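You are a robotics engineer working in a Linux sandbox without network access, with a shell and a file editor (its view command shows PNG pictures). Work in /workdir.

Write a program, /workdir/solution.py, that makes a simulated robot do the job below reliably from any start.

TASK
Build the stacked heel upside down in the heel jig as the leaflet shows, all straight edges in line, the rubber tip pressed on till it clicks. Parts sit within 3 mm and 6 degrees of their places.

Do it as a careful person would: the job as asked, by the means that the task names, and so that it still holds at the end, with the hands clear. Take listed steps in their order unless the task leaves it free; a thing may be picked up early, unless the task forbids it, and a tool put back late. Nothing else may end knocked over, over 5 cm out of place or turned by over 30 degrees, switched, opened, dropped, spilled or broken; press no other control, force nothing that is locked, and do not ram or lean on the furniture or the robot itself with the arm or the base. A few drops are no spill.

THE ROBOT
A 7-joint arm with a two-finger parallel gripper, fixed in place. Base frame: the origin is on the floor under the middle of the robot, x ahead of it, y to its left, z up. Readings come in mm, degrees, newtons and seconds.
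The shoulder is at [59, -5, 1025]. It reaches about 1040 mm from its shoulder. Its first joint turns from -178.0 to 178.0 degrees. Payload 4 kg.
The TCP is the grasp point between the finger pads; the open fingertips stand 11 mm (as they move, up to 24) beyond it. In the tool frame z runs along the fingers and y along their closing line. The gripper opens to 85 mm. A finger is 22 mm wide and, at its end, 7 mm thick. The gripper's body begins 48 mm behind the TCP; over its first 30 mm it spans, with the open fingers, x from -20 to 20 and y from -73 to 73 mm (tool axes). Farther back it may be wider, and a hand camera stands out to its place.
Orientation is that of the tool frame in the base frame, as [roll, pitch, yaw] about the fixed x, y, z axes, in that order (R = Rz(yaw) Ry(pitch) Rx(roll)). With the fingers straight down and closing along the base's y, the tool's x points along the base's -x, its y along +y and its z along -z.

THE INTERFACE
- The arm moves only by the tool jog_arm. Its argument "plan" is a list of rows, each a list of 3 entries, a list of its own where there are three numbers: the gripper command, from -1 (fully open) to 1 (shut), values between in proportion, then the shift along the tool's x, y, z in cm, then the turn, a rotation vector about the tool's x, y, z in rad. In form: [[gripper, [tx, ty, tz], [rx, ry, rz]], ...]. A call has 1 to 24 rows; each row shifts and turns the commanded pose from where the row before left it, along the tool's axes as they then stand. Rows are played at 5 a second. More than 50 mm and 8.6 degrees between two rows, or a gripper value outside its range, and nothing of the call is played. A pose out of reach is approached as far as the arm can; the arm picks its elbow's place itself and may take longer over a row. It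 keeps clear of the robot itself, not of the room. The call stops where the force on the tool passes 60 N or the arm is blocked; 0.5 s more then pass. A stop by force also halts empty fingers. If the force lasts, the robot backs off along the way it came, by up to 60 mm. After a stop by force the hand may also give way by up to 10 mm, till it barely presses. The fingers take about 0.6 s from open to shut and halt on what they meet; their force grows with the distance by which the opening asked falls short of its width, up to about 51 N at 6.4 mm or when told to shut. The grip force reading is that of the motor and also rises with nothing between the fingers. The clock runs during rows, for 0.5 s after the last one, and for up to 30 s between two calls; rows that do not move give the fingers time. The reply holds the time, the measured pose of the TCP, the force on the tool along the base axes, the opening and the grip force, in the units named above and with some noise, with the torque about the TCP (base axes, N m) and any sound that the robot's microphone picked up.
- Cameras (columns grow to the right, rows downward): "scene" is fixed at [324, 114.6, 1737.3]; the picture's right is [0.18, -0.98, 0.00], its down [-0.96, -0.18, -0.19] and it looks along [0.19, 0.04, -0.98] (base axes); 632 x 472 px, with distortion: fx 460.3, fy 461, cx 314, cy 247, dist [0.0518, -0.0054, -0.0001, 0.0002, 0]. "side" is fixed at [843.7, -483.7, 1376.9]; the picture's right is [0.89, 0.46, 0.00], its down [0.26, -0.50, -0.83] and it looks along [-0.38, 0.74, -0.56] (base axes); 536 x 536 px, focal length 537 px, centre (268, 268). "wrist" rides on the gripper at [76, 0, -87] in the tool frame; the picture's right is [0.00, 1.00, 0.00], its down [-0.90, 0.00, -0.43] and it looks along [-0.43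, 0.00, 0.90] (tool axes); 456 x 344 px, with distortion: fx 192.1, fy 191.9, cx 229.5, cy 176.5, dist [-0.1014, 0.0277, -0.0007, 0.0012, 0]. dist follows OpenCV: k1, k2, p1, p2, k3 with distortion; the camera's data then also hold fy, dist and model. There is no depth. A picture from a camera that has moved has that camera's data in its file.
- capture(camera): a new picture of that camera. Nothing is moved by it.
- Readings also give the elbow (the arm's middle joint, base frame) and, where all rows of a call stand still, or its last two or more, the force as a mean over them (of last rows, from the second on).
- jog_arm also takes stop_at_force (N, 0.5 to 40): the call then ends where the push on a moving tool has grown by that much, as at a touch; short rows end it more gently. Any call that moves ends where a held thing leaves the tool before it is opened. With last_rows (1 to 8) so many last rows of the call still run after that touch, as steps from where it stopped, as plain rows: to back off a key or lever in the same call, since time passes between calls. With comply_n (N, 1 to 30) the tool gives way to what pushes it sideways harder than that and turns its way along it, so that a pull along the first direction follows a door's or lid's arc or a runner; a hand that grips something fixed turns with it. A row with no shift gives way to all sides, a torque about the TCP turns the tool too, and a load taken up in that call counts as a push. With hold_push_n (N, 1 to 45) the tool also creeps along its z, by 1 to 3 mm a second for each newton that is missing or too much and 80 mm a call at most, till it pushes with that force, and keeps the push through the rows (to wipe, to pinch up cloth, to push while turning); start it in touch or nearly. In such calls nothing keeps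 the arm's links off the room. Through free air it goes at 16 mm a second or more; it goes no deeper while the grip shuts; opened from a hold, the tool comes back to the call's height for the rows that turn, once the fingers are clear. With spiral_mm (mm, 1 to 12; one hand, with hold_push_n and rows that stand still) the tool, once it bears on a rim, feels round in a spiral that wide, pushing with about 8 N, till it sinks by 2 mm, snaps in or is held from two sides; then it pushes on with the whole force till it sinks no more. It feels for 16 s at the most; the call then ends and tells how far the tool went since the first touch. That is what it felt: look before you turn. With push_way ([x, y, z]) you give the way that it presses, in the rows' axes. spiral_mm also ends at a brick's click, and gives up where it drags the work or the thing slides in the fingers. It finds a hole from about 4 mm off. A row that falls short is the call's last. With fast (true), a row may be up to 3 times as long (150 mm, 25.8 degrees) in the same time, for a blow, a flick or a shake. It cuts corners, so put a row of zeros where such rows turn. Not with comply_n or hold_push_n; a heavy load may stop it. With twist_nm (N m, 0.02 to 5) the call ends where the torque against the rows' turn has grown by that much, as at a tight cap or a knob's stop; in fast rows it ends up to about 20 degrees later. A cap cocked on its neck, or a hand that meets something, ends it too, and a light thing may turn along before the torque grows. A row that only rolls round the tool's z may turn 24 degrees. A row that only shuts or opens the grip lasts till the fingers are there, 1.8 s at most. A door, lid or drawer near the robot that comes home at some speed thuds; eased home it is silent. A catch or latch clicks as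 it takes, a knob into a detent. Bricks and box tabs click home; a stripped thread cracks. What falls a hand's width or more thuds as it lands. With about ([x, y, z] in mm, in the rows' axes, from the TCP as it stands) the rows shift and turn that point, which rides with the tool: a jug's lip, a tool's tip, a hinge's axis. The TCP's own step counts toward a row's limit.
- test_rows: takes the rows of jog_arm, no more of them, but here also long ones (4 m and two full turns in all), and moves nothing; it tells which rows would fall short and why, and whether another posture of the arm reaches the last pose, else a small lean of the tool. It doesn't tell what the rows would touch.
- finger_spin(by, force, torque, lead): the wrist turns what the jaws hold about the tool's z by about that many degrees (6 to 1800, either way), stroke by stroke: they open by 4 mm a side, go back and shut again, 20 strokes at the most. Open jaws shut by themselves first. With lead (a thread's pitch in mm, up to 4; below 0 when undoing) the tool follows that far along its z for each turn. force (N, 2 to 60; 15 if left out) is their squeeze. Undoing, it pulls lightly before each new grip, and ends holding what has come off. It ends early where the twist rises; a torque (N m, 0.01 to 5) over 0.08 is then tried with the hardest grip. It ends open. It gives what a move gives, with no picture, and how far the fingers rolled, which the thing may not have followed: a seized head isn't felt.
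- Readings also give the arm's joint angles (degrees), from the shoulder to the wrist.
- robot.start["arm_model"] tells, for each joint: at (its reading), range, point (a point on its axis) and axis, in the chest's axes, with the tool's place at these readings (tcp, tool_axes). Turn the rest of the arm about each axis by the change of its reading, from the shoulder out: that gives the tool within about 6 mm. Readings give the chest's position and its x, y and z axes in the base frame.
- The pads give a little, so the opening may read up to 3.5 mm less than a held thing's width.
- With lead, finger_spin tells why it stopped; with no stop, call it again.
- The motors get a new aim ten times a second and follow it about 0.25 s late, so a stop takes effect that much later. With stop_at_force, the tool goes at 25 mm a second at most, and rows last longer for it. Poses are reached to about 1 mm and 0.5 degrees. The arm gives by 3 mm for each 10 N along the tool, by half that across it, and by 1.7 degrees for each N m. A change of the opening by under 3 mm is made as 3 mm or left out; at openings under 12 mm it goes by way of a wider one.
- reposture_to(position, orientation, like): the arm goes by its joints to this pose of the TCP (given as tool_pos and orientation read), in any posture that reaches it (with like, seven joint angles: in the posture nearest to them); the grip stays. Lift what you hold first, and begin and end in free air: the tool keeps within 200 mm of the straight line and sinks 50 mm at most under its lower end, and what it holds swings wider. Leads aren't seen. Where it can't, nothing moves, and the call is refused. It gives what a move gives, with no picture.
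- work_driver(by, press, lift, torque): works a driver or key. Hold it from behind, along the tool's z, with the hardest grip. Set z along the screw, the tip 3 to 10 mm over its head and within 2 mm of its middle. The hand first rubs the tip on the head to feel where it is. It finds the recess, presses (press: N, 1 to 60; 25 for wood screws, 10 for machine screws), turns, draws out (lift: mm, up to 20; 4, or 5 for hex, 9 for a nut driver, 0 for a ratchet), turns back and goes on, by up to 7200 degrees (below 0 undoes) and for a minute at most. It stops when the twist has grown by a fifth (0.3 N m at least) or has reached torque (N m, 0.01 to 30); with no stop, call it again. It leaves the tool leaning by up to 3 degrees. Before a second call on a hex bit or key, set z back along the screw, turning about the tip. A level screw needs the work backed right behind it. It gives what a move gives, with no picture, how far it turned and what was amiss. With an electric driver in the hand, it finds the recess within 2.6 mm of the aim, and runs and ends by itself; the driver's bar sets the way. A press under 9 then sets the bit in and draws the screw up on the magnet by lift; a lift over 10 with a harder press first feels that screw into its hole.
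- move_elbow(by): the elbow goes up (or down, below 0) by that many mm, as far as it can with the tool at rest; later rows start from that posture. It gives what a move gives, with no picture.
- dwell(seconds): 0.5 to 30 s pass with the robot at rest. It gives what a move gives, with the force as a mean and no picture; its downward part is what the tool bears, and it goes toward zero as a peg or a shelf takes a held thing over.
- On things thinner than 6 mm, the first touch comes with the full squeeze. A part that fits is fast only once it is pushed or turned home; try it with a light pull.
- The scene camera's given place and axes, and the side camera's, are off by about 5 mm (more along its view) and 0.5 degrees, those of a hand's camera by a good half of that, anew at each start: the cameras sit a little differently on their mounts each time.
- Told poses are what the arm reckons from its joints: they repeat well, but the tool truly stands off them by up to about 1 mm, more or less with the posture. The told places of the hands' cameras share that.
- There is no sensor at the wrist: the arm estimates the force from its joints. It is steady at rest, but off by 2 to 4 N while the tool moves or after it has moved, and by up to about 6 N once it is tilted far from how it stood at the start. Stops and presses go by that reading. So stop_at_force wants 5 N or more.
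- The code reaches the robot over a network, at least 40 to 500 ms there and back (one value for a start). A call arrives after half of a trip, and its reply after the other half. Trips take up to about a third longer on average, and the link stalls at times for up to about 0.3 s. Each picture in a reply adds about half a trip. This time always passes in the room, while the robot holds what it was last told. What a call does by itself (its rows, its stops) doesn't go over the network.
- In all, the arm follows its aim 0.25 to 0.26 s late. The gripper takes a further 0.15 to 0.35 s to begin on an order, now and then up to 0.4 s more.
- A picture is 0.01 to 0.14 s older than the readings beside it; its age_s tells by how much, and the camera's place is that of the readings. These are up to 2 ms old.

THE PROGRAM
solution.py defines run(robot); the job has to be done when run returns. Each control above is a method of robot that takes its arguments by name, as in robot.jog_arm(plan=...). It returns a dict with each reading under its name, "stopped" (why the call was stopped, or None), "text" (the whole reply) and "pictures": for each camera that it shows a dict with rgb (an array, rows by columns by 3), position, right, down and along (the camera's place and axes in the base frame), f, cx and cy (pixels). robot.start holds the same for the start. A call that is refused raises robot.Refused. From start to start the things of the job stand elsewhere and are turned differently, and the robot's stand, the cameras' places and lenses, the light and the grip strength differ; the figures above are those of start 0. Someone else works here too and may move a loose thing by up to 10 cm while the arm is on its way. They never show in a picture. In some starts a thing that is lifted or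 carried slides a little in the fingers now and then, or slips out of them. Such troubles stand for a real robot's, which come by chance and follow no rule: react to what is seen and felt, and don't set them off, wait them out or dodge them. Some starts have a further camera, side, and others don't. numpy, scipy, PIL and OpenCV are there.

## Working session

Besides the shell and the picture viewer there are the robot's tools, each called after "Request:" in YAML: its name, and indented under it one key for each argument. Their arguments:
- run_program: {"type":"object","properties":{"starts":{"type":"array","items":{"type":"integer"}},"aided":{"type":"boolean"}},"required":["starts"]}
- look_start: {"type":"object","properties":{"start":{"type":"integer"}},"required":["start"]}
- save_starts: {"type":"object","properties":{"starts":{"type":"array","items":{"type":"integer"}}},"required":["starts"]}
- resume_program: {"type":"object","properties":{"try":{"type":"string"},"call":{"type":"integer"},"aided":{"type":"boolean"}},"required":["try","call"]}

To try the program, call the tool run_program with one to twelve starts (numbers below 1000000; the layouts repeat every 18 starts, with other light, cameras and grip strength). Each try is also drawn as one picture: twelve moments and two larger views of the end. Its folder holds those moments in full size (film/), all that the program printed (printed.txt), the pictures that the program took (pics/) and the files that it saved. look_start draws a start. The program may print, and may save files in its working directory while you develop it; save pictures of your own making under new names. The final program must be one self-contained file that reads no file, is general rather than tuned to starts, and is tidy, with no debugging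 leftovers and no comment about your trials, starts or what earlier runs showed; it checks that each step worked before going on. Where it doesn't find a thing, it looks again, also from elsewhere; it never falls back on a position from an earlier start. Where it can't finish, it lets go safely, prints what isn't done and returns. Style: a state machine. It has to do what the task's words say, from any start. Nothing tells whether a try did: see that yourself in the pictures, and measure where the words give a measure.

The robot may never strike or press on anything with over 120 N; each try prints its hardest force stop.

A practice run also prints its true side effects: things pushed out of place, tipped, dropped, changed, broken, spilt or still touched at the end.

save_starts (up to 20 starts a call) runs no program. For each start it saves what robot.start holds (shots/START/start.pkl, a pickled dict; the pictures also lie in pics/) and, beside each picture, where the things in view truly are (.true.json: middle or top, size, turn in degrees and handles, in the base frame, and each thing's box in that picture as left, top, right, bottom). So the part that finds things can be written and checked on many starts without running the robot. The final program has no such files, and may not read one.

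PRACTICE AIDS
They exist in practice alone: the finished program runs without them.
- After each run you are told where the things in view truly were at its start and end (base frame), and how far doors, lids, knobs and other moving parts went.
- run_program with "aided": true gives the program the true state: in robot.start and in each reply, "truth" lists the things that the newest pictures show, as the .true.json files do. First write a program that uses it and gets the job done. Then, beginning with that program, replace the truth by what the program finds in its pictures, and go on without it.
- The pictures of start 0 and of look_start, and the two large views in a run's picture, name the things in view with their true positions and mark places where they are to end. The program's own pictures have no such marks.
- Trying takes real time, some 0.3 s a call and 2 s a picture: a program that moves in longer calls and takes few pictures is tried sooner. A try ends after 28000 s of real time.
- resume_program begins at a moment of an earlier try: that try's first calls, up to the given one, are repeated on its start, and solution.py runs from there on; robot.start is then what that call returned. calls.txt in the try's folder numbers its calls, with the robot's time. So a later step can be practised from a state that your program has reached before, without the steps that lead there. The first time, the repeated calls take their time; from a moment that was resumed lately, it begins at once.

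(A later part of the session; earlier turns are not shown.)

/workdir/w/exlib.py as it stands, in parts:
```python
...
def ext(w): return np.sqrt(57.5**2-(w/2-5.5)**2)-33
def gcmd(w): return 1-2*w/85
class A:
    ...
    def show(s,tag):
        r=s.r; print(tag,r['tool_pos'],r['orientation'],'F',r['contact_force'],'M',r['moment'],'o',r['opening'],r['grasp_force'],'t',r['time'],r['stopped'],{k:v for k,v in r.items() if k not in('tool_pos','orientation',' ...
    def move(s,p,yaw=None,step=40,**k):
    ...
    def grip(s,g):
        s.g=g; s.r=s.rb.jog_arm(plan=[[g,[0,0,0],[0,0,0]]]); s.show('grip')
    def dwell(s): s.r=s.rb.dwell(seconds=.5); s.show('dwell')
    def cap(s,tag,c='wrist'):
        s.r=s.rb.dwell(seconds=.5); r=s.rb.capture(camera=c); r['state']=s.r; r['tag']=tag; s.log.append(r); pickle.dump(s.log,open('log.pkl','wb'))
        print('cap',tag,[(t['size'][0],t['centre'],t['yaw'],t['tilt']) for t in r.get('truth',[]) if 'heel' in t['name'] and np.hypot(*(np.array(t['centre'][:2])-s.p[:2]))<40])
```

```bash
cd /workdir; cat runs/005*/printed.txt | sed 's/None {}//' | cut -c1-260
```

```text
move [530. 220. 900.] [528.8, 219.9, 899.4] [-179.9, 0.1, -99.9] F [-0.8, 0.8, 0.4] M [-0.13, 0.05, 0.12] o 85.3 0.0 t 3.1 None {"joints allow a turn about the tool's z of": [90.0, -350.0]}
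grip [529.2, 219.7, 900.1] [-179.9, 0.0, -99.9] F [-1.5, 0.7, 0.7] M [-0.07, -0.07, 0.14] o 85.3 0.0 t 3.9 None {'mean force': [-1.36, 0.76, 0.52], "joints allow a turn about the tool's z of": [90.0, -350.0]}
move [470. 290. 775.] [469.4, 289.6, 773.9] [-179.9, 0.2, -44.8] F [0.3, -0.4, -0.3] M [0.13, 0.02, 0.15] o 85.3 0.1 t 5.8 None {"joints allow a turn about the tool's z of": [140.0, -310.0]}
move [470. 290. 745.] [469.6, 289.2, 750.4] [180.0, 0.2, -44.9] F [0.2, -0.3, 1.1] M [-0.2, 0.2, 0.34] o 85.3 0.7 t 9.4 stopped in row 15: the force on the tool changed by as much as was asked; the commanded pose now lies on the row's line, as far along as the
dwell [469.6, 289.2, 750.4] [-179.9, 0.2, -44.9] F [0.2, -0.3, 0.8] M [-0.2, 0.2, 0.34] o 85.3 0.9 t 10.4 None {'mean force': [0.18, -0.32, 0.89]}
ext 11.014202253363628
move [470. 290. 790.] [470.3, 290.6, 790.4] [-179.9, -0.3, -44.9] F [0.3, 0.8, 1.0] M [-0.2, 0.18, 0.12] o 85.3 0.0 t 11.3 None {"joints allow a turn about the tool's z of": [140.0, -310.0]}
dwell [470.1, 290.3, 790.4] [-180.0, -0.3, -44.9] F [0.0, 0.7, 1.1] M [-0.21, 0.17, 0.09] o 85.3 0.0 t 12.4 None {'mean force': [0.05, 0.73, 1.09]}
grip [470.1, 290.2, 790.3] [-180.0, -0.3, -44.9] F [0.0, 0.8, 1.1] M [-0.22, 0.18, 0.09] o 56.0 0.1 t 14.0 None {'mean force': [0.04, 0.72, 1.07], "joints allow a turn about the tool's z of": [140.0, -310.0]}
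move [470. 290. 775.] [469.5, 290.2, 774.6] [-180.0, -0.3, -44.9] F [-0.1, 1.0, 0.7] M [-0.28, 0.05, 0.16] o 56.0 0.1 t 14.7 None {"joints allow a turn about the tool's z of": [140.0, -310.0]}
move [470. 290. 745.] [469.7, 290.7, 759.5] [-180.0, -0.3, -44.9] F [-0.4, 0.2, 1.6] M [-0.14, 0.03, 0.29] o 56.3 0.2 t 17.4 stopped in row 11: the force on the tool changed by as much as was asked; the commanded pose now lies on the row's line, as far along a
dwell [469.8, 290.7, 759.5] [-180.0, -0.3, -44.9] F [-0.4, 0.3, 1.0] M [-0.12, 0.0, 0.29] o 56.0 0.2 t 18.5 None {'mean force': [-0.37, 0.18, 1.09]}
ext 19.91502622129181
move [470. 290. 790.] [470.1, 289.9, 790.3] [-179.8, 0.1, -44.9] F [1.7, -0.2, 0.8] M [0.11, 0.45, -0.01] o 56.0 0.1 t 19.2 None {"joints allow a turn about the tool's z of": [140.0, -310.0]}
dwell [470.1, 289.8, 789.7] [-179.9, 0.1, -44.9] F [1.9, -0.4, 1.0] M [0.15, 0.43, 0.05] o 56.0 0.1 t 20.3 None {'mean force': [1.92, -0.33, 0.97]}
grip [470.1, 289.8, 789.7] [-179.9, 0.1, -44.9] F [1.9, -0.3, 1.0] M [0.15, 0.44, 0.05] o 0.0 40.4 t 21.7 None {'mean force': [1.92, -0.33, 0.99], "joints allow a turn about the tool's z of": [140.0, -310.0]}
move [470. 290. 775.] [469.8, 290.0, 774.3] [-179.9, 0.1, -44.9] F [0.1, 0.4, 1.3] M [-0.11, 0.18, 0.25] o 0.0 40.1 t 22.5 None {"joints allow a turn about the tool's z of": [140.0, -310.0]}
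move [470. 290. 745.] [469.9, 289.1, 763.6] [-179.9, 0.1, -44.9] F [0.9, 0.7, 1.5] M [-0.23, 0.35, 0.17] o 0.0 40.5 t 24.8 stopped in row 9: the force on the tool changed by as much as was asked; the commanded pose now lies on the row's line, as far along as t
dwell [470.0, 289.1, 763.6] [-179.9, 0.1, -44.9] F [1.1, 0.8, 0.9] M [-0.23, 0.35, 0.17] o 0.0 40.8 t 25.9 None {'mean force': [1.0, 0.74, 1.03]}
ext 24.23635208501674
move [470. 290. 790.] [470.4, 290.8, 790.4] [-179.8, 0.1, -45.0] F [0.5, 0.5, 0.5] M [-0.19, 0.17, 0.1] o 0.0 39.9 t 26.6 None {"joints allow a turn about the tool's z of": [140.0, -310.0]}
dwell [470.2, 290.8, 789.8] [-179.9, 0.1, -44.9] F [0.5, 0.6, 0.6] M [-0.19, 0.17, 0.09] o 0.0 40.5 t 27.7 None {'mean force': [0.5, 0.6, 0.59]}
move [470. 290. 880.] [469.4, 290.4, 880.1] [-179.8, 0.1, -44.9] F [0.0, -0.5, -0.4] M [0.04, 0.22, 0.31] o 0.0 40.2 t 28.9 None {"joints allow a turn about the tool's z of": [140.0, -310.0]}
==== 58
move [355.5 201.3 880. ] [355.7, 202.0, 879.7] [179.8, 0.2, 84.9] F [0.7, 0.8, -0.3] M [-0.21, 0.27, 0.17] o 68.4 0.0 t 32.8 None {"joints allow a turn about the tool's z of": [300.0, -200.0]}
move [355.5 201.3 815. ] [355.0, 202.2, 814.7] [179.9, 0.2, 84.8] F [0.0, 1.3, 1.8] M [-0.25, 0.03, 0.16] o 68.4 0.1 t 34.0 None {"joints allow a turn about the tool's z of": [290.0, -190.0]}
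cap nadir58 []
move [362.1 277.  830. ] [362.2, 277.7, 829.7] [179.9, 0.4, 84.7] F [0.3, 0.6, 0.4] M [-0.12, 0.02, 0.14] o 68.4 0.0 t 36.1 None {"joints allow a turn about the tool's z of": [280.0, -200.0]}
move [362.1 277.  776.5] [362.1, 277.8, 776.5] [179.9, 0.2, 84.8] F [-0.5, -0.7, 1.8] M [-0.05, 0.08, 0.28] o 68.4 0.2 t 37.3 None {"joints allow a turn about the tool's z of": [280.0, -200.0]}
move [362.1 277.  766.5] [362.1, 277.4, 766.3] [179.9, 0.2, 84.8] F [-0.6, 0.0, 2.0] M [-0.02, 0.08, 0.28] o 68.4 0.1 t 38.6 None {"joints allow a turn about the tool's z of": [280.0, -200.0]}
cap pre58 [(58.0, [362.0, 278.0, 769.0], -5.0, 0)]
grip [362.6, 277.7, 767.0] [179.8, 0.2, 84.7] F [-0.6, 0.4, 4.0] M [0.05, 0.07, 0.34] o 58.0 50.8 t 41.5 None {'mean force': [-0.68, -0.08, 3.5], "joints allow a turn about the tool's z of": [280.0, -200.0]}
cap held58 [(58.0, [363.0, 278.0, 769.0], -5.0, 0)]
move [362.1 277.  870. ] [362.3, 277.9, 870.8] [-179.9, 0.2, 84.8] F [0.7, 1.3, 0.1] M [-0.18, 0.26, 0.19] o 58.0 50.5 t 44.4 None {"joints allow a turn about the tool's z of": [280.0, -200.0]}
cap up58 [(58.0, [362.0, 279.0, 873.0], -5.0, 0)]
move [619.  222.7 870. ] [619.5, 222.0, 869.8] [179.8, 0.2, 44.8] F [-0.7, 1.3, 0.8] M [-0.11, 0.12, 0.13] o 58.0 50.6 t 47.7 None {"joints allow a turn about the tool's z of": [220.0, -180.0]}
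cap high58 [(58.0, [619.0, 223.0, 873.0], -45.0, 0)]
move [619.  222.7 788.5] [619.2, 223.0, 789.0] [179.7, 0.2, 44.9] F [0.3, 0.8, 0.1] M [-0.03, 0.2, 0.22] o 58.0 50.3 t 50.6 None {"joints allow a turn about the tool's z of": [230.0, -190.0]}
cap low58 [(58.0, [619.0, 223.0, 791.0], -45.0, 0)]
move [619.  222.7 772.5] [619.5, 223.1, 778.9] [179.8, 0.2, 44.9] F [-0.1, 0.0, 1.6] M [0.02, 0.19, 0.14] o 58.0 50.5 t 53.9 stopped in row 7: the force on the tool changed by as much as was asked; the commanded pose now lies on the row's line, as far along as
cap down58 [(58.0, [620.0, 224.0, 781.0], -45.0, 0)]
top 766.4214329463923
grip [619.5, 223.2, 778.9] [179.8, 0.2, 44.9] F [-0.1, 0.0, 1.6] M [0.01, 0.18, 0.14] o 68.4 0.0 t 56.3 None {'mean force': [-0.08, -0.09, 1.58], "joints allow a turn about the tool's z of": [230.0, -190.0]}
move [619.  222.7 860. ] [619.3, 222.2, 860.6] [-179.8, -0.2, 44.8] F [0.7, 0.8, 2.0] M [-0.2, 0.32, 0.09] o 68.4 0.1 t 57.9 None {"joints allow a turn about the tool's z of": [220.0, -190.0]}
cap after58 [(58.0, [620.0, 224.0, 781.0], -45.0, 0)]
move [565.3 169.  860. ] [564.8, 168.5, 859.7] [-179.9, -0.3, 44.8] F [0.5, 0.4, 1.2] M [0.02, 0.34, 0.08] o 68.4 0.0 t 60.0 None {"joints allow a turn about the tool's z of": [240.0, -190.0]}
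cap afternadir58 []
==== 56
move [830.8 275.1 880. ] [739.7, 238.1, 871.7] [-179.6, 0.3, -77.9] F [-0.7, 0.6, 1.8] M [-0.12, -0.01, 0.13] o 65.5 0.1 t 65.8 None {'out of reach, approached as far as the arm can': 'row 17 (row 17: joint 4 at its end (1 is at the shoulder); short by 14.0 mm
move [830.8 275.1 815. ] [740.2, 238.8, 808.0] [-179.5, 0.3, -77.9] F [-0.4, 0.5, 1.1] M [0.03, 0.12, 0.01] o 65.5 0.1 t 66.8 None {"joints allow a turn about the tool's z of": [80.0, -280.0]}
cap nadir56 []
move [772.9 225.8 830. ] [755.9, 164.2, 821.6] [-179.5, 0.3, -77.9] F [0.2, 0.7, -0.3] M [-0.19, 0.29, 0.21] o 65.5 0.0 t 69.2 None {"joints allow a turn about the tool's z of": [90.0, -270.0]}
move [772.9 225.8 771.1] [757.0, 164.5, 763.6] [-179.5, 0.3, -77.9] F [-0.3, 0.6, 0.3] M [-0.02, -0.01, 0.03] o 65.5 0.1 t 70.4 None {"joints allow a turn about the tool's z of": [90.0, -270.0]}
move [772.9 225.8 761.1] [756.8, 164.5, 757.0] [-179.6, 0.2, -77.9] F [-1.5, -0.3, 5.8] M [-0.08, 0.17, 0.22] o 65.5 2.0 t 71.8 None {"joints allow a turn about the tool's z of": [90.0, -270.0]}
cap pre56 []
grip [756.6, 164.6, 763.2] [-179.2, 0.0, -78.0] F [-6.2, -1.4, 16.0] M [-0.05, 0.25, 0.14] o 0.0 40.9 t 74.3 None {'mean force': [-4.89, -0.93, 12.63], "joints allow a turn about the tool's z of": [90.0, -270.0]}
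cap held56 []
move [772.9 225.8 870. ] [755.8, 163.9, 860.9] [-179.4, 0.0, -78.0] F [0.2, -0.3, -0.1] M [0.08, 0.17, 0.13] o 0.0 40.4 t 77.2 None {"joints allow a turn about the tool's z of": [80.0, -270.0]}
cap up56 []
move [618.3 222.  870. ] [684.8, 26.8, 860.0] [179.7, -0.1, 106.6] F [-0.9, -0.2, 0.9] M [0.05, 0.02, 0.14] o 0.0 40.6 t 84.0 None {"joints allow a turn about the tool's z of": [300.0, -100.0]}
cap high56 [(58.0, [620.0, 224.0, 781.0], -45.0, 0)]
move [618.3 222.  838.1] [685.6, 27.4, 827.8] [179.8, -0.2, 106.6] F [-0.3, 1.8, 1.7] M [-0.18, 0.03, 0.14] o 0.0 40.6 t 86.3 None {"joints allow a turn about the tool's z of": [300.0, -100.0]}
cap low56 [(58.0, [620.0, 224.0, 781.0], -45.0, 0)]
move [618.3 222.  782.5] [685.5, 27.7, 772.6] [179.8, -0.1, 106.6] F [0.5, 1.0, 1.7] M [-0.31, 0.15, 0.33] o 0.0 40.8 t 92.7 None {"joints allow a turn about the tool's z of": [300.0, -100.0]}
cap down56 [(58.0, [620.0, 224.0, 781.0], -45.0, 0)]
top 759.8849737787082
grip [685.6, 27.5, 773.0] [179.8, -0.1, 106.6] F [0.5, 1.0, 1.7] M [-0.34, 0.16, 0.33] o 66.1 0.0 t 95.2 None {'mean force': [0.5, 0.98, 1.78], "joints allow a turn about the tool's z of": [300.0, -100.0]}
move [618.3 222.  860. ] [685.0, 27.1, 851.0] [179.7, -0.2, 106.6] F [-0.3, 0.1, -0.3] M [-0.16, 0.05, 0.11] o 66.1 0.0 t 96.6 None {"joints allow a turn about the tool's z of": [300.0, -100.0]}
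cap after56 [(58.0, [620.0, 224.0, 781.0], -45.0, 0)]
move [564.6 168.3 860. ] [706.9, -46.7, 849.9] [179.8, -0.4, 106.6] F [1.0, -0.3, 0.6] M [-0.01, 0.38, 0.13] o 66.1 0.0 t 98.7 None {"joints allow a turn about the tool's z of": [300.0, -90.0]}
cap afternadir56 [(52.0, [539.0, 138.0, 744.0], 128.0, 0)]
==== 54
move [381.3 213.4 880. ] [579.5, -185.7, 868.8] [179.8, -0.7, 37.4] F [0.8, 0.7, -0.2] M [-0.06, 0.22, 0.18] o 66.1 0.0 t 102.3 None {"joints allow a turn about the tool's z of": [270.0, -160.0]}
move [381.3 213.4 815. ] [579.9, -185.6, 803.6] [179.8, -0.6, 37.6] F [-0.6, 0.6, 0.4] M [-0.09, 0.09, 0.22] o 66.1 0.1 t 103.2 None {"joints allow a turn about the tool's z of": [270.0, -160.0]}
cap nadir54 []
move [450.6 182.4 830. ] [640.6, -140.0, 818.8] [179.8, -0.3, 37.5] F [-1.2, -0.3, -0.2] M [0.01, -0.23, 0.1] o 66.1 0.1 t 105.4 None {"joints allow a turn about the tool's z of": [260.0, -160.0]}
move [450.6 182.4 771.5] [640.7, -138.7, 760.1] [179.8, -0.5, 37.6] F [-0.2, 1.3, 0.2] M [-0.24, 0.19, 0.17] o 66.1 0.0 t 106.6 None {"joints allow a turn about the tool's z of": [260.0, -160.0]}
move [450.6 182.4 761.5] [640.6, -139.5, 750.8] [179.8, -0.5, 37.6] F [0.3, 1.4, 1.0] M [-0.13, 0.3, 0.21] o 66.1 0.1 t 107.9 None {"joints allow a turn about the tool's z of": [260.0, -160.0]}
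cap pre54 [(54.0, [448.0, 183.0, 744.0], 66.0, 0)]
grip [640.7, -139.4, 750.8] [179.8, -0.5, 37.6] F [0.3, 1.4, 1.1] M [-0.13, 0.3, 0.22] o 0.0 38.9 t 110.9 None {'mean force': [0.33, 1.46, 1.07], "joints allow a turn about the tool's z of": [260.0, -160.0]}
cap held54 [(54.0, [448.0, 183.0, 744.0], 66.0, 0)]
move [450.6 182.4 870. ] [639.6, -139.6, 859.9] [179.8, -0.6, 37.6] F [-0.9, -0.4, -0.2] M [0.06, -0.04, -0.05] o 0.0 38.7 t 113.8 None {"joints allow a turn about the tool's z of": [250.0, -160.0]}
cap up54 [(54.0, [448.0, 183.0, 744.0], 66.0, 0)]
move [617.7 221.4 870. ] [685.6, 25.8, 860.4] [-179.6, 0.2, -73.6] F [0.2, -0.6, 0.2] M [0.2, 0.11, 0.12] o 0.0 38.5 t 118.4 None {"joints allow a turn about the tool's z of": [120.0, -280.0]}
cap high54 [(58.0, [620.0, 224.0, 781.0], -45.0, 0)]
move [617.7 221.4 838.5] [685.3, 25.4, 828.9] [-179.6, 0.2, -73.3] F [-0.2, -0.2, 1.1] M [0.04, 0.11, 0.21] o 0.0 38.7 t 120.8 None {"joints allow a turn about the tool's z of": [120.0, -280.0]}
cap low54 [(58.0, [620.0, 224.0, 781.0], -45.0, 0)]
move [617.7 221.4 776.4] [686.2, 25.9, 766.6] [-179.6, 0.2, -73.3] F [-0.5, 0.3, 0.6] M [-0.04, 0.02, 0.18] o 0.0 38.1 t 128.1 None {"joints allow a turn about the tool's z of": [130.0, -280.0]}
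cap down54 [(58.0, [620.0, 224.0, 781.0], -45.0, 0)]
top 753.4708334961065
grip [686.3, 25.9, 767.0] [-179.6, 0.2, -73.3] F [-0.5, 0.3, 0.6] M [-0.04, 0.03, 0.19] o 64.4 0.0 t 130.8 None {'mean force': [-0.54, 0.24, 0.63], "joints allow a turn about the tool's z of": [130.0, -280.0]}
move [617.7 221.4 860. ] [685.7, 25.7, 850.2] [-179.6, 0.2, -73.3] F [-1.0, 0.8, 0.6] M [-0.09, 0.07, 0.08] o 64.4 0.0 t 132.4 None {"joints allow a turn about the tool's z of": [120.0, -280.0]}
cap after54 [(58.0, [620.0, 224.0, 781.0], -45.0, 0)]
move [671.4 275.1 860. ] [663.7, 97.8, 850.0] [-179.6, 0.0, -73.4] F [-0.6, 0.0, 0.2] M [-0.08, -0.11, 0.13] o 64.4 0.1 t 134.5 None {"joints allow a turn about the tool's z of": [120.0, -290.0]}
cap afternadir54 []
==== 52
move [480.8  93.  880. ] [733.2, -155.8, 869.3] [179.5, -0.6, 99.2] F [-0.1, 0.8, 0.6] M [-0.11, 0.05, 0.22] o 61.2 0.0 t 140.7 None {"joints allow a turn about the tool's z of": [290.0, -70.0]}
move [480.8  93.  815. ] [733.8, -155.7, 804.3] [179.6, -0.4, 99.0] F [-0.8, -0.7, 0.6] M [-0.01, -0.11, 0.22] o 61.2 0.0 t 141.7 None {"joints allow a turn about the tool's z of": [300.0, -80.0]}
cap nadir52 []
move [541.  139.4 830. ] [721.7, -81.7, 820.4] [179.5, -0.2, 99.0] F [-1.3, -0.3, 0.0] M [-0.03, -0.08, 0.12] o 61.2 0.0 t 143.8 None {"joints allow a turn about the tool's z of": [300.0, -90.0]}
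move [541.  139.4 771.9] [721.4, -80.0, 761.4] [179.6, -0.5, 99.0] F [0.1, 0.0, 1.9] M [0.0, 0.1, 0.26] o 61.2 0.0 t 145.0 None {"joints allow a turn about the tool's z of": [300.0, -90.0]}
move [541.  139.4 761.9] [721.3, -80.5, 758.2] [179.7, -0.5, 99.0] F [0.0, -0.2, 3.0] M [-0.11, 0.19, 0.15] o 61.5 0.9 t 146.6 stopped in row 4: the force on the tool changed by as much as was asked; the commanded pose now lies on the row's line, as far along 
cap pre52 []
grip [722.5, -81.2, 763.4] [179.7, -0.1, 99.2] F [-1.5, 0.1, 9.4] M [-0.26, 0.17, 0.04] o 0.0 40.7 t 149.1 None {'mean force': [-1.63, -0.12, 7.6], "joints allow a turn about the tool's z of": [300.0, -90.0]}
cap held52 []
Traceback (most recent call last):
  File "solution.py", line 46, in run
    a.move([*g,870],step=20); a.cap(f'up{w}')
    ~~~~~~^^^^^^^^^^^^^^^^^^
  File "solution.py", line 21, in move
    s.r=s.rb.jog_arm(plan=rows[i:i+24],**k)
        ~~~~~~~~~~~~^^^^^^^^^^^^^^^^^^^^^^^
Refused: row 1 steps farther than a row can; nothing moved
```

```bash
cd /workdir; python3 - <<'E'
import pickle,json
L=pickle.load(open('runs/005_start0/log.pkl','rb'))
for r in L: print(r['tag'],r['state']['time'],[(t['centre']) for t in r['truth'] if t['size'][0]==56])
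print([t for r in L for t in r['truth'] if 'leaf' in t['name']][:1])
E
cp w/exlib.py solution.py; sed -i "s/'elbow','chest position'/'elbow','mean force',\"joints allow a turn about the tool's z of\",'chest position'/; s/r\['stopped'\],{k:v/str(r['stopped'])[:30],{k[:20]:str(v)[:150]/" solution.py w/exlib.py; cat >> solution.py <<'E'
def run(robot):
    a=A(robot,-180.)
    parts={58:(362.3,278.8,-5,90),54:(449.1,183.1,65.9,90),52:(539.7,138.4,127.6,0),50:(582.3,49.8,113.3,-90),48:(666.2,123,-147.7,90),56:(771.6,224.7,130.4,-90),46:(741.5,82.8,44.6,90)}
    u=lambda t:np.array([np.cos(np.radians(t)),np.sin(np.radians(t))])
    J=np.array([598.0,201.7])+1.5*u(45)
    a.move([530,220,900],-100)
    top=752
    for w,(x,y,t,rel) in parts.items():
        if w==56:
            a.move([700,230,850],40); a.cap('b'); a.move([720,250,800],40);a.cap('b')
            x,y=[np.array(q['centre'][:2])+[1,.5] for q in a.log[-1]['truth'] if q['size'][0]==56][0]
            t=[q['yaw'] for q in a.log[-1]['truth'] if q['size'][0]==56][0]
            if np.hypot(x-59,y+5)>728: print('far',x,y); continue
        print('====',w); l=w+2; wid=w if rel%180 else l; off=(.47*l if rel%180 else .5*l)
        g=np.array([x,y])+(off-l/2)*u(t+90); yaw=t+rel
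        a.g=gcmd(wid+10); a.move([*g,800 if w==56 else 830],yaw); a.cap(f'hover{w}'); z=739.5+ext(wid)+(7 if w==58 else 1.2)
        a.move([*g,z+10],step=20); a.move([*g,z],step=3,stop_at_force=8); a.cap(f'pre{w}'); a.grip(1); a.cap(f'held{w}')
        a.move([*(g-(20*u(20) if w==56 else 0)),800],step=20); a.cap(f'up{w}')
        if w!=56: a.move([*g,870],step=20)
        else: a.move([*(g-40*u(20)),860],step=20)
        py=(-45+rel+135)%360-135; T=J+off*u(45)
        a.move([*T,880],py); a.cap(f'high{w}')
        zz=(757 if w==58 else 810)+z-740+5
        a.move([*T,zz],step=15); a.cap(f'low{w}')
        if w==54:
            for d in [(1,0),(-1,0),(0,1),(0,-1),(2,0),(-2,0),(0,2),(0,-2),(3,0),(-3,0),(0,3),(0,-3)]:
                Q=T+d[0]*u(-45)+d[1]*u(45); print('offset',d,'zz',zz); a.move([*Q,zz]); a.move([*Q,zz-15],step=1.5,stop_at_force=8); a.move([*Q,zz])
            a.move([*T,zz]); a.cap('lowagain')
        a.move([*T,top+z-740-5],step=2.5,stop_at_force=8); a.cap(f'down{w}')
        top=a.r['tool_pos'][2]-(z-740)+(14 if w==58 else 8); print('top',top)
        a.grip(gcmd(wid+10)); a.move([*T,860],step=20); a.cap(f'after{w}')
        a.move([*(T-76*u(py)),860]); a.cap(f'afternadir{w}')
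    a.g=1; T=J+24*u(45); a.move([*T,860]); a.move([*T,top+24.3-5],step=2.5,stop_at_force=8); a.dwell()
    for i in range(8):
        a.move(a.p-[0,0,2]); 
    a.move([*T,880]); a.cap('end'); a.cap('endside','side')
E
```

```text
nadir58 35.0 [[770.0, 224.0, 744.0]]
pre58 39.7 [[770.0, 224.0, 744.0]]
held58 42.5 [[770.0, 224.0, 744.0]]
up58 45.5 [[770.0, 224.0, 744.0]]
high58 48.8 [[770.0, 224.0, 744.0]]
low58 51.7 [[770.0, 224.0, 744.0]]
down58 55.0 [[770.0, 224.0, 744.0]]
after58 58.9 [[770.0, 224.0, 744.0]]
afternadir58 61.1 [[770.0, 224.0, 744.0]]
nadir56 67.9 [[770.0, 224.0, 744.0]]
pre56 72.8 [[721.0, 274.0, 744.0]]
held56 75.4 [[721.0, 274.0, 744.0]]
up56 78.3 [[721.0, 274.0, 744.0]]
high56 85.0 [[721.0, 274.0, 744.0]]
low56 87.4 [[721.0, 274.0, 744.0]]
down56 93.7 [[721.0, 274.0, 744.0]]
after56 97.7 [[721.0, 274.0, 744.0]]
afternadir56 99.8 [[721.0, 274.0, 744.0]]
nadir54 104.3 [[721.0, 274.0, 744.0]]
pre54 109.0 [[721.0, 274.0, 744.0]]
held54 112.0 [[721.0, 274.0, 744.0]]
up54 114.9 [[721.0, 274.0, 744.0]]
high54 119.5 [[721.0, 274.0, 744.0]]
low54 121.8 [[721.0, 274.0, 744.0]]
down54 129.2 [[721.0, 274.0, 744.0]]
after54 133.5 [[721.0, 274.0, 744.0]]
afternadir54 135.6 [[721.0, 274.0, 744.0]]
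nadir52 142.7 [[721.0, 274.0, 744.0]]
pre52 147.6 [[721.0, 274.0, 744.0]]
held52 150.2 [[721.0, 274.0, 744.0]]
[{'name': 'leaflet', 'centre': [777.0, 432.0, 873.0], 'size': [420.0, 193.0, 265.0], 'yaw': -43.0, 'tilt': 0, 'foot_top_z': [740.0, 1005.0]}]
```

Request:
run_program:
  starts: [0]
  aided: true

```text
start 0: the program ran to its end; ended at 258 s after 242 calls; force stops 0; side effects: none; picture: runs/006_start0/film.png
truly, at the start (base frame, mm): heel seat middle [362.0, 278.0, 769.0], turned -5.0 degrees; heel lift middle [770.0, 224.0, 744.0], turned 130.0 degrees; heel lift middle [448.0, 183.0, 744.0], turned 66.0 degrees; heel lift middle [539.0, 138.0, 744.0], turned 128.0 degrees; heel lift middle [581.0, 49.0, 744.0], turned 113.0 degrees; heel lift middle [665.0, 123.0, 744.0], turned -148.0 degrees; rubber heel tip middle [741.0, 82.0, 745.0], turned 45.0 degrees
truly, at the end (base frame, mm): heel seat middle [619.0, 222.0, 781.0], turned -45.0 degrees; heel lift middle [770.0, 224.0, 744.0], turned 130.0 degrees; heel lift middle [669.0, 306.0, 744.0], turned 6.0 degrees; heel lift middle [670.0, 276.0, 752.0], turned 47.0 degrees; heel lift middle [703.0, 225.0, 753.0], turned -85.0 degrees; heel lift middle [707.0, 311.0, 749.0], turned 9.0 degrees; rubber heel tip middle [653.0, 258.0, 766.0], turned -25.0 degrees; leaflet middle [777.0, 432.0, 873.0], turned -43.0 degrees; letter s type middle [353.0, 453.0, 752.0], turned -40.0 degrees; letter r type middle [396.0, 495.0, 752.0], turned 131.0 degrees; letter t type middle [311.0, 410.0, 752.0], turned -35.0 degrees; thumb nut middle [410.0, 566.0, 747.0], turned -135.0 degrees; letter u type middle [311.0, 495.0, 752.0], turned -130.0 degrees; letter e type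 middle [353.0, 537.0, 752.0], turned 45.0 degrees; letter a type middle [269.0, 453.0, 752.0], turned 135.0 degrees

cap low46 [(58.0, [619.0, 222.0, 781.0], -45.0, 0), (46.0, [615.0, 220.0, 819.0], -45.0, 1)]
move [615.  218.7 848.4] [615.0, 219.5, 848.9] [179.9, -0.1, 44.9] F [-0.3, 0.0, -0.3] M [0.09, 0.02, 0.03] o 46.1 51.2 t 237.5 None {}
cap down46 [(58.0, [619.0, 222.0, 781.0], -45.0, 0), (46.0, [615.0, 220.0, 829.0], -45.0, 1)]
top 833.9277442494833
grip [614.8, 219.2, 848.4] [179.9, -0.1, 44.9] F [-0.3, -0.1, -0.2] M [0.12, 0.05, 0.03] o 56.3 0.1 t 239.8 None {}
move [615.  218.7 860. ] [615.1, 219.1, 860.3] [179.9, -0.1, 44.9] F [-0.2, 1.2, 0.4] M [-0.12, 0.06, 0.07] o 56.3 0.1 t 240.6 None {}
cap after46 [(58.0, [619.0, 222.0, 781.0], -45.0, 0)]
move [561.3 165.  860. ] [560.9, 165.7, 860.8] [179.8, -0.4, 44.9] F [1.6, 0.1, 1.8] M [0.02, 0.26, 0.15] o 56.3 0.0 t 242.8 None {}
cap afternadir46 []
move [616.  219.7 860. ] [615.8, 219.9, 860.5] [-179.9, -0.1, 44.8] F [0.0, 1.0, 1.1] M [-0.2, 0.1, 0.22] o 0.0 27.6 t 245.4 None {}
move [616.  219.7 853.2] [616.2, 220.0, 853.2] [180.0, -0.1, 44.8] F [0.0, 0.7, 1.0] M [-0.03, 0.12, 0.14] o 0.0 27.4 t 246.6 None {}
dwell [616.2, 220.1, 853.1] [-179.9, -0.1, 44.8] F [0.0, 0.8, 1.0] M [-0.04, 0.13, 0.14] o 0.0 27.5 t 247.7 None {}
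move [616.  219.7 851.2] [616.2, 220.1, 851.1] [-179.9, 0.0, 44.8] F [0.4, 0.6, 1.2] M [-0.02, 0.22, 0.18] o 0.0 27.8 t 248.6 None {}
move [616.  219.7 849.2] [616.2, 220.0, 849.3] [-179.9, 0.0, 44.8] F [0.1, 0.1, 0.9] M [0.09, 0.11, 0.35] o 0.0 27.8 t 249.5 None {}
move [616.  219.7 847.2] [616.1, 220.1, 847.2] [-179.9, -0.1, 44.8] F [-0.1, 0.3, 0.9] M [-0.2, 0.22, 0.35] o 0.0 27.6 t 250.3 None {}
move [616.  219.7 845.2] [616.2, 220.1, 846.2] [-179.9, -0.1, 44.8] F [-0.2, 0.5, 0.1] M [0.04, 0.09, 0.08] o 0.0 28.0 t 251.8 None {}
move [616.  219.7 843.2] [616.2, 219.8, 843.9] [-179.9, 0.0, 44.8] F [0.1, -0.1, 0.3] M [0.05, 0.14, 0.14] o 0.0 27.6 t 252.6 None {}
move [616.  219.7 841.2] [615.3, 220.3, 841.4] [-179.9, 0.0, 44.9] F [0.0, -0.2, 0.3] M [0.18, 0.17, 0.25] o 0.0 27.7 t 253.3 None {}
move [616.  219.7 839.2] [616.5, 220.0, 840.4] [-179.9, 0.0, 44.8] F [-0.4, -0.2, 0.3] M [0.13, 0.02, 0.18] o 0.0 27.8 t 254.1 None {}
move [616.  219.7 837.2] [616.2, 219.8, 838.0] [-179.9, 0.0, 44.8] F [-0.5, -0.2, 0.3] M [0.01, 0.03, 0.25] o 0.0 27.9 t 254.8 None {}
move [616.  219.7 880. ] [615.9, 220.1, 881.8] [180.0, -0.1, 44.8] F [0.0, -0.6, -0.3] M [0.0, 0.15, 0.17] o 0.0 28.0 t 255.8 None {}
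cap end [(58.0, [619.0, 222.0, 781.0], -45.0, 0)]
cap endside [(58.0, [619.0, 222.0, 781.0], -45.0, 0)]
```

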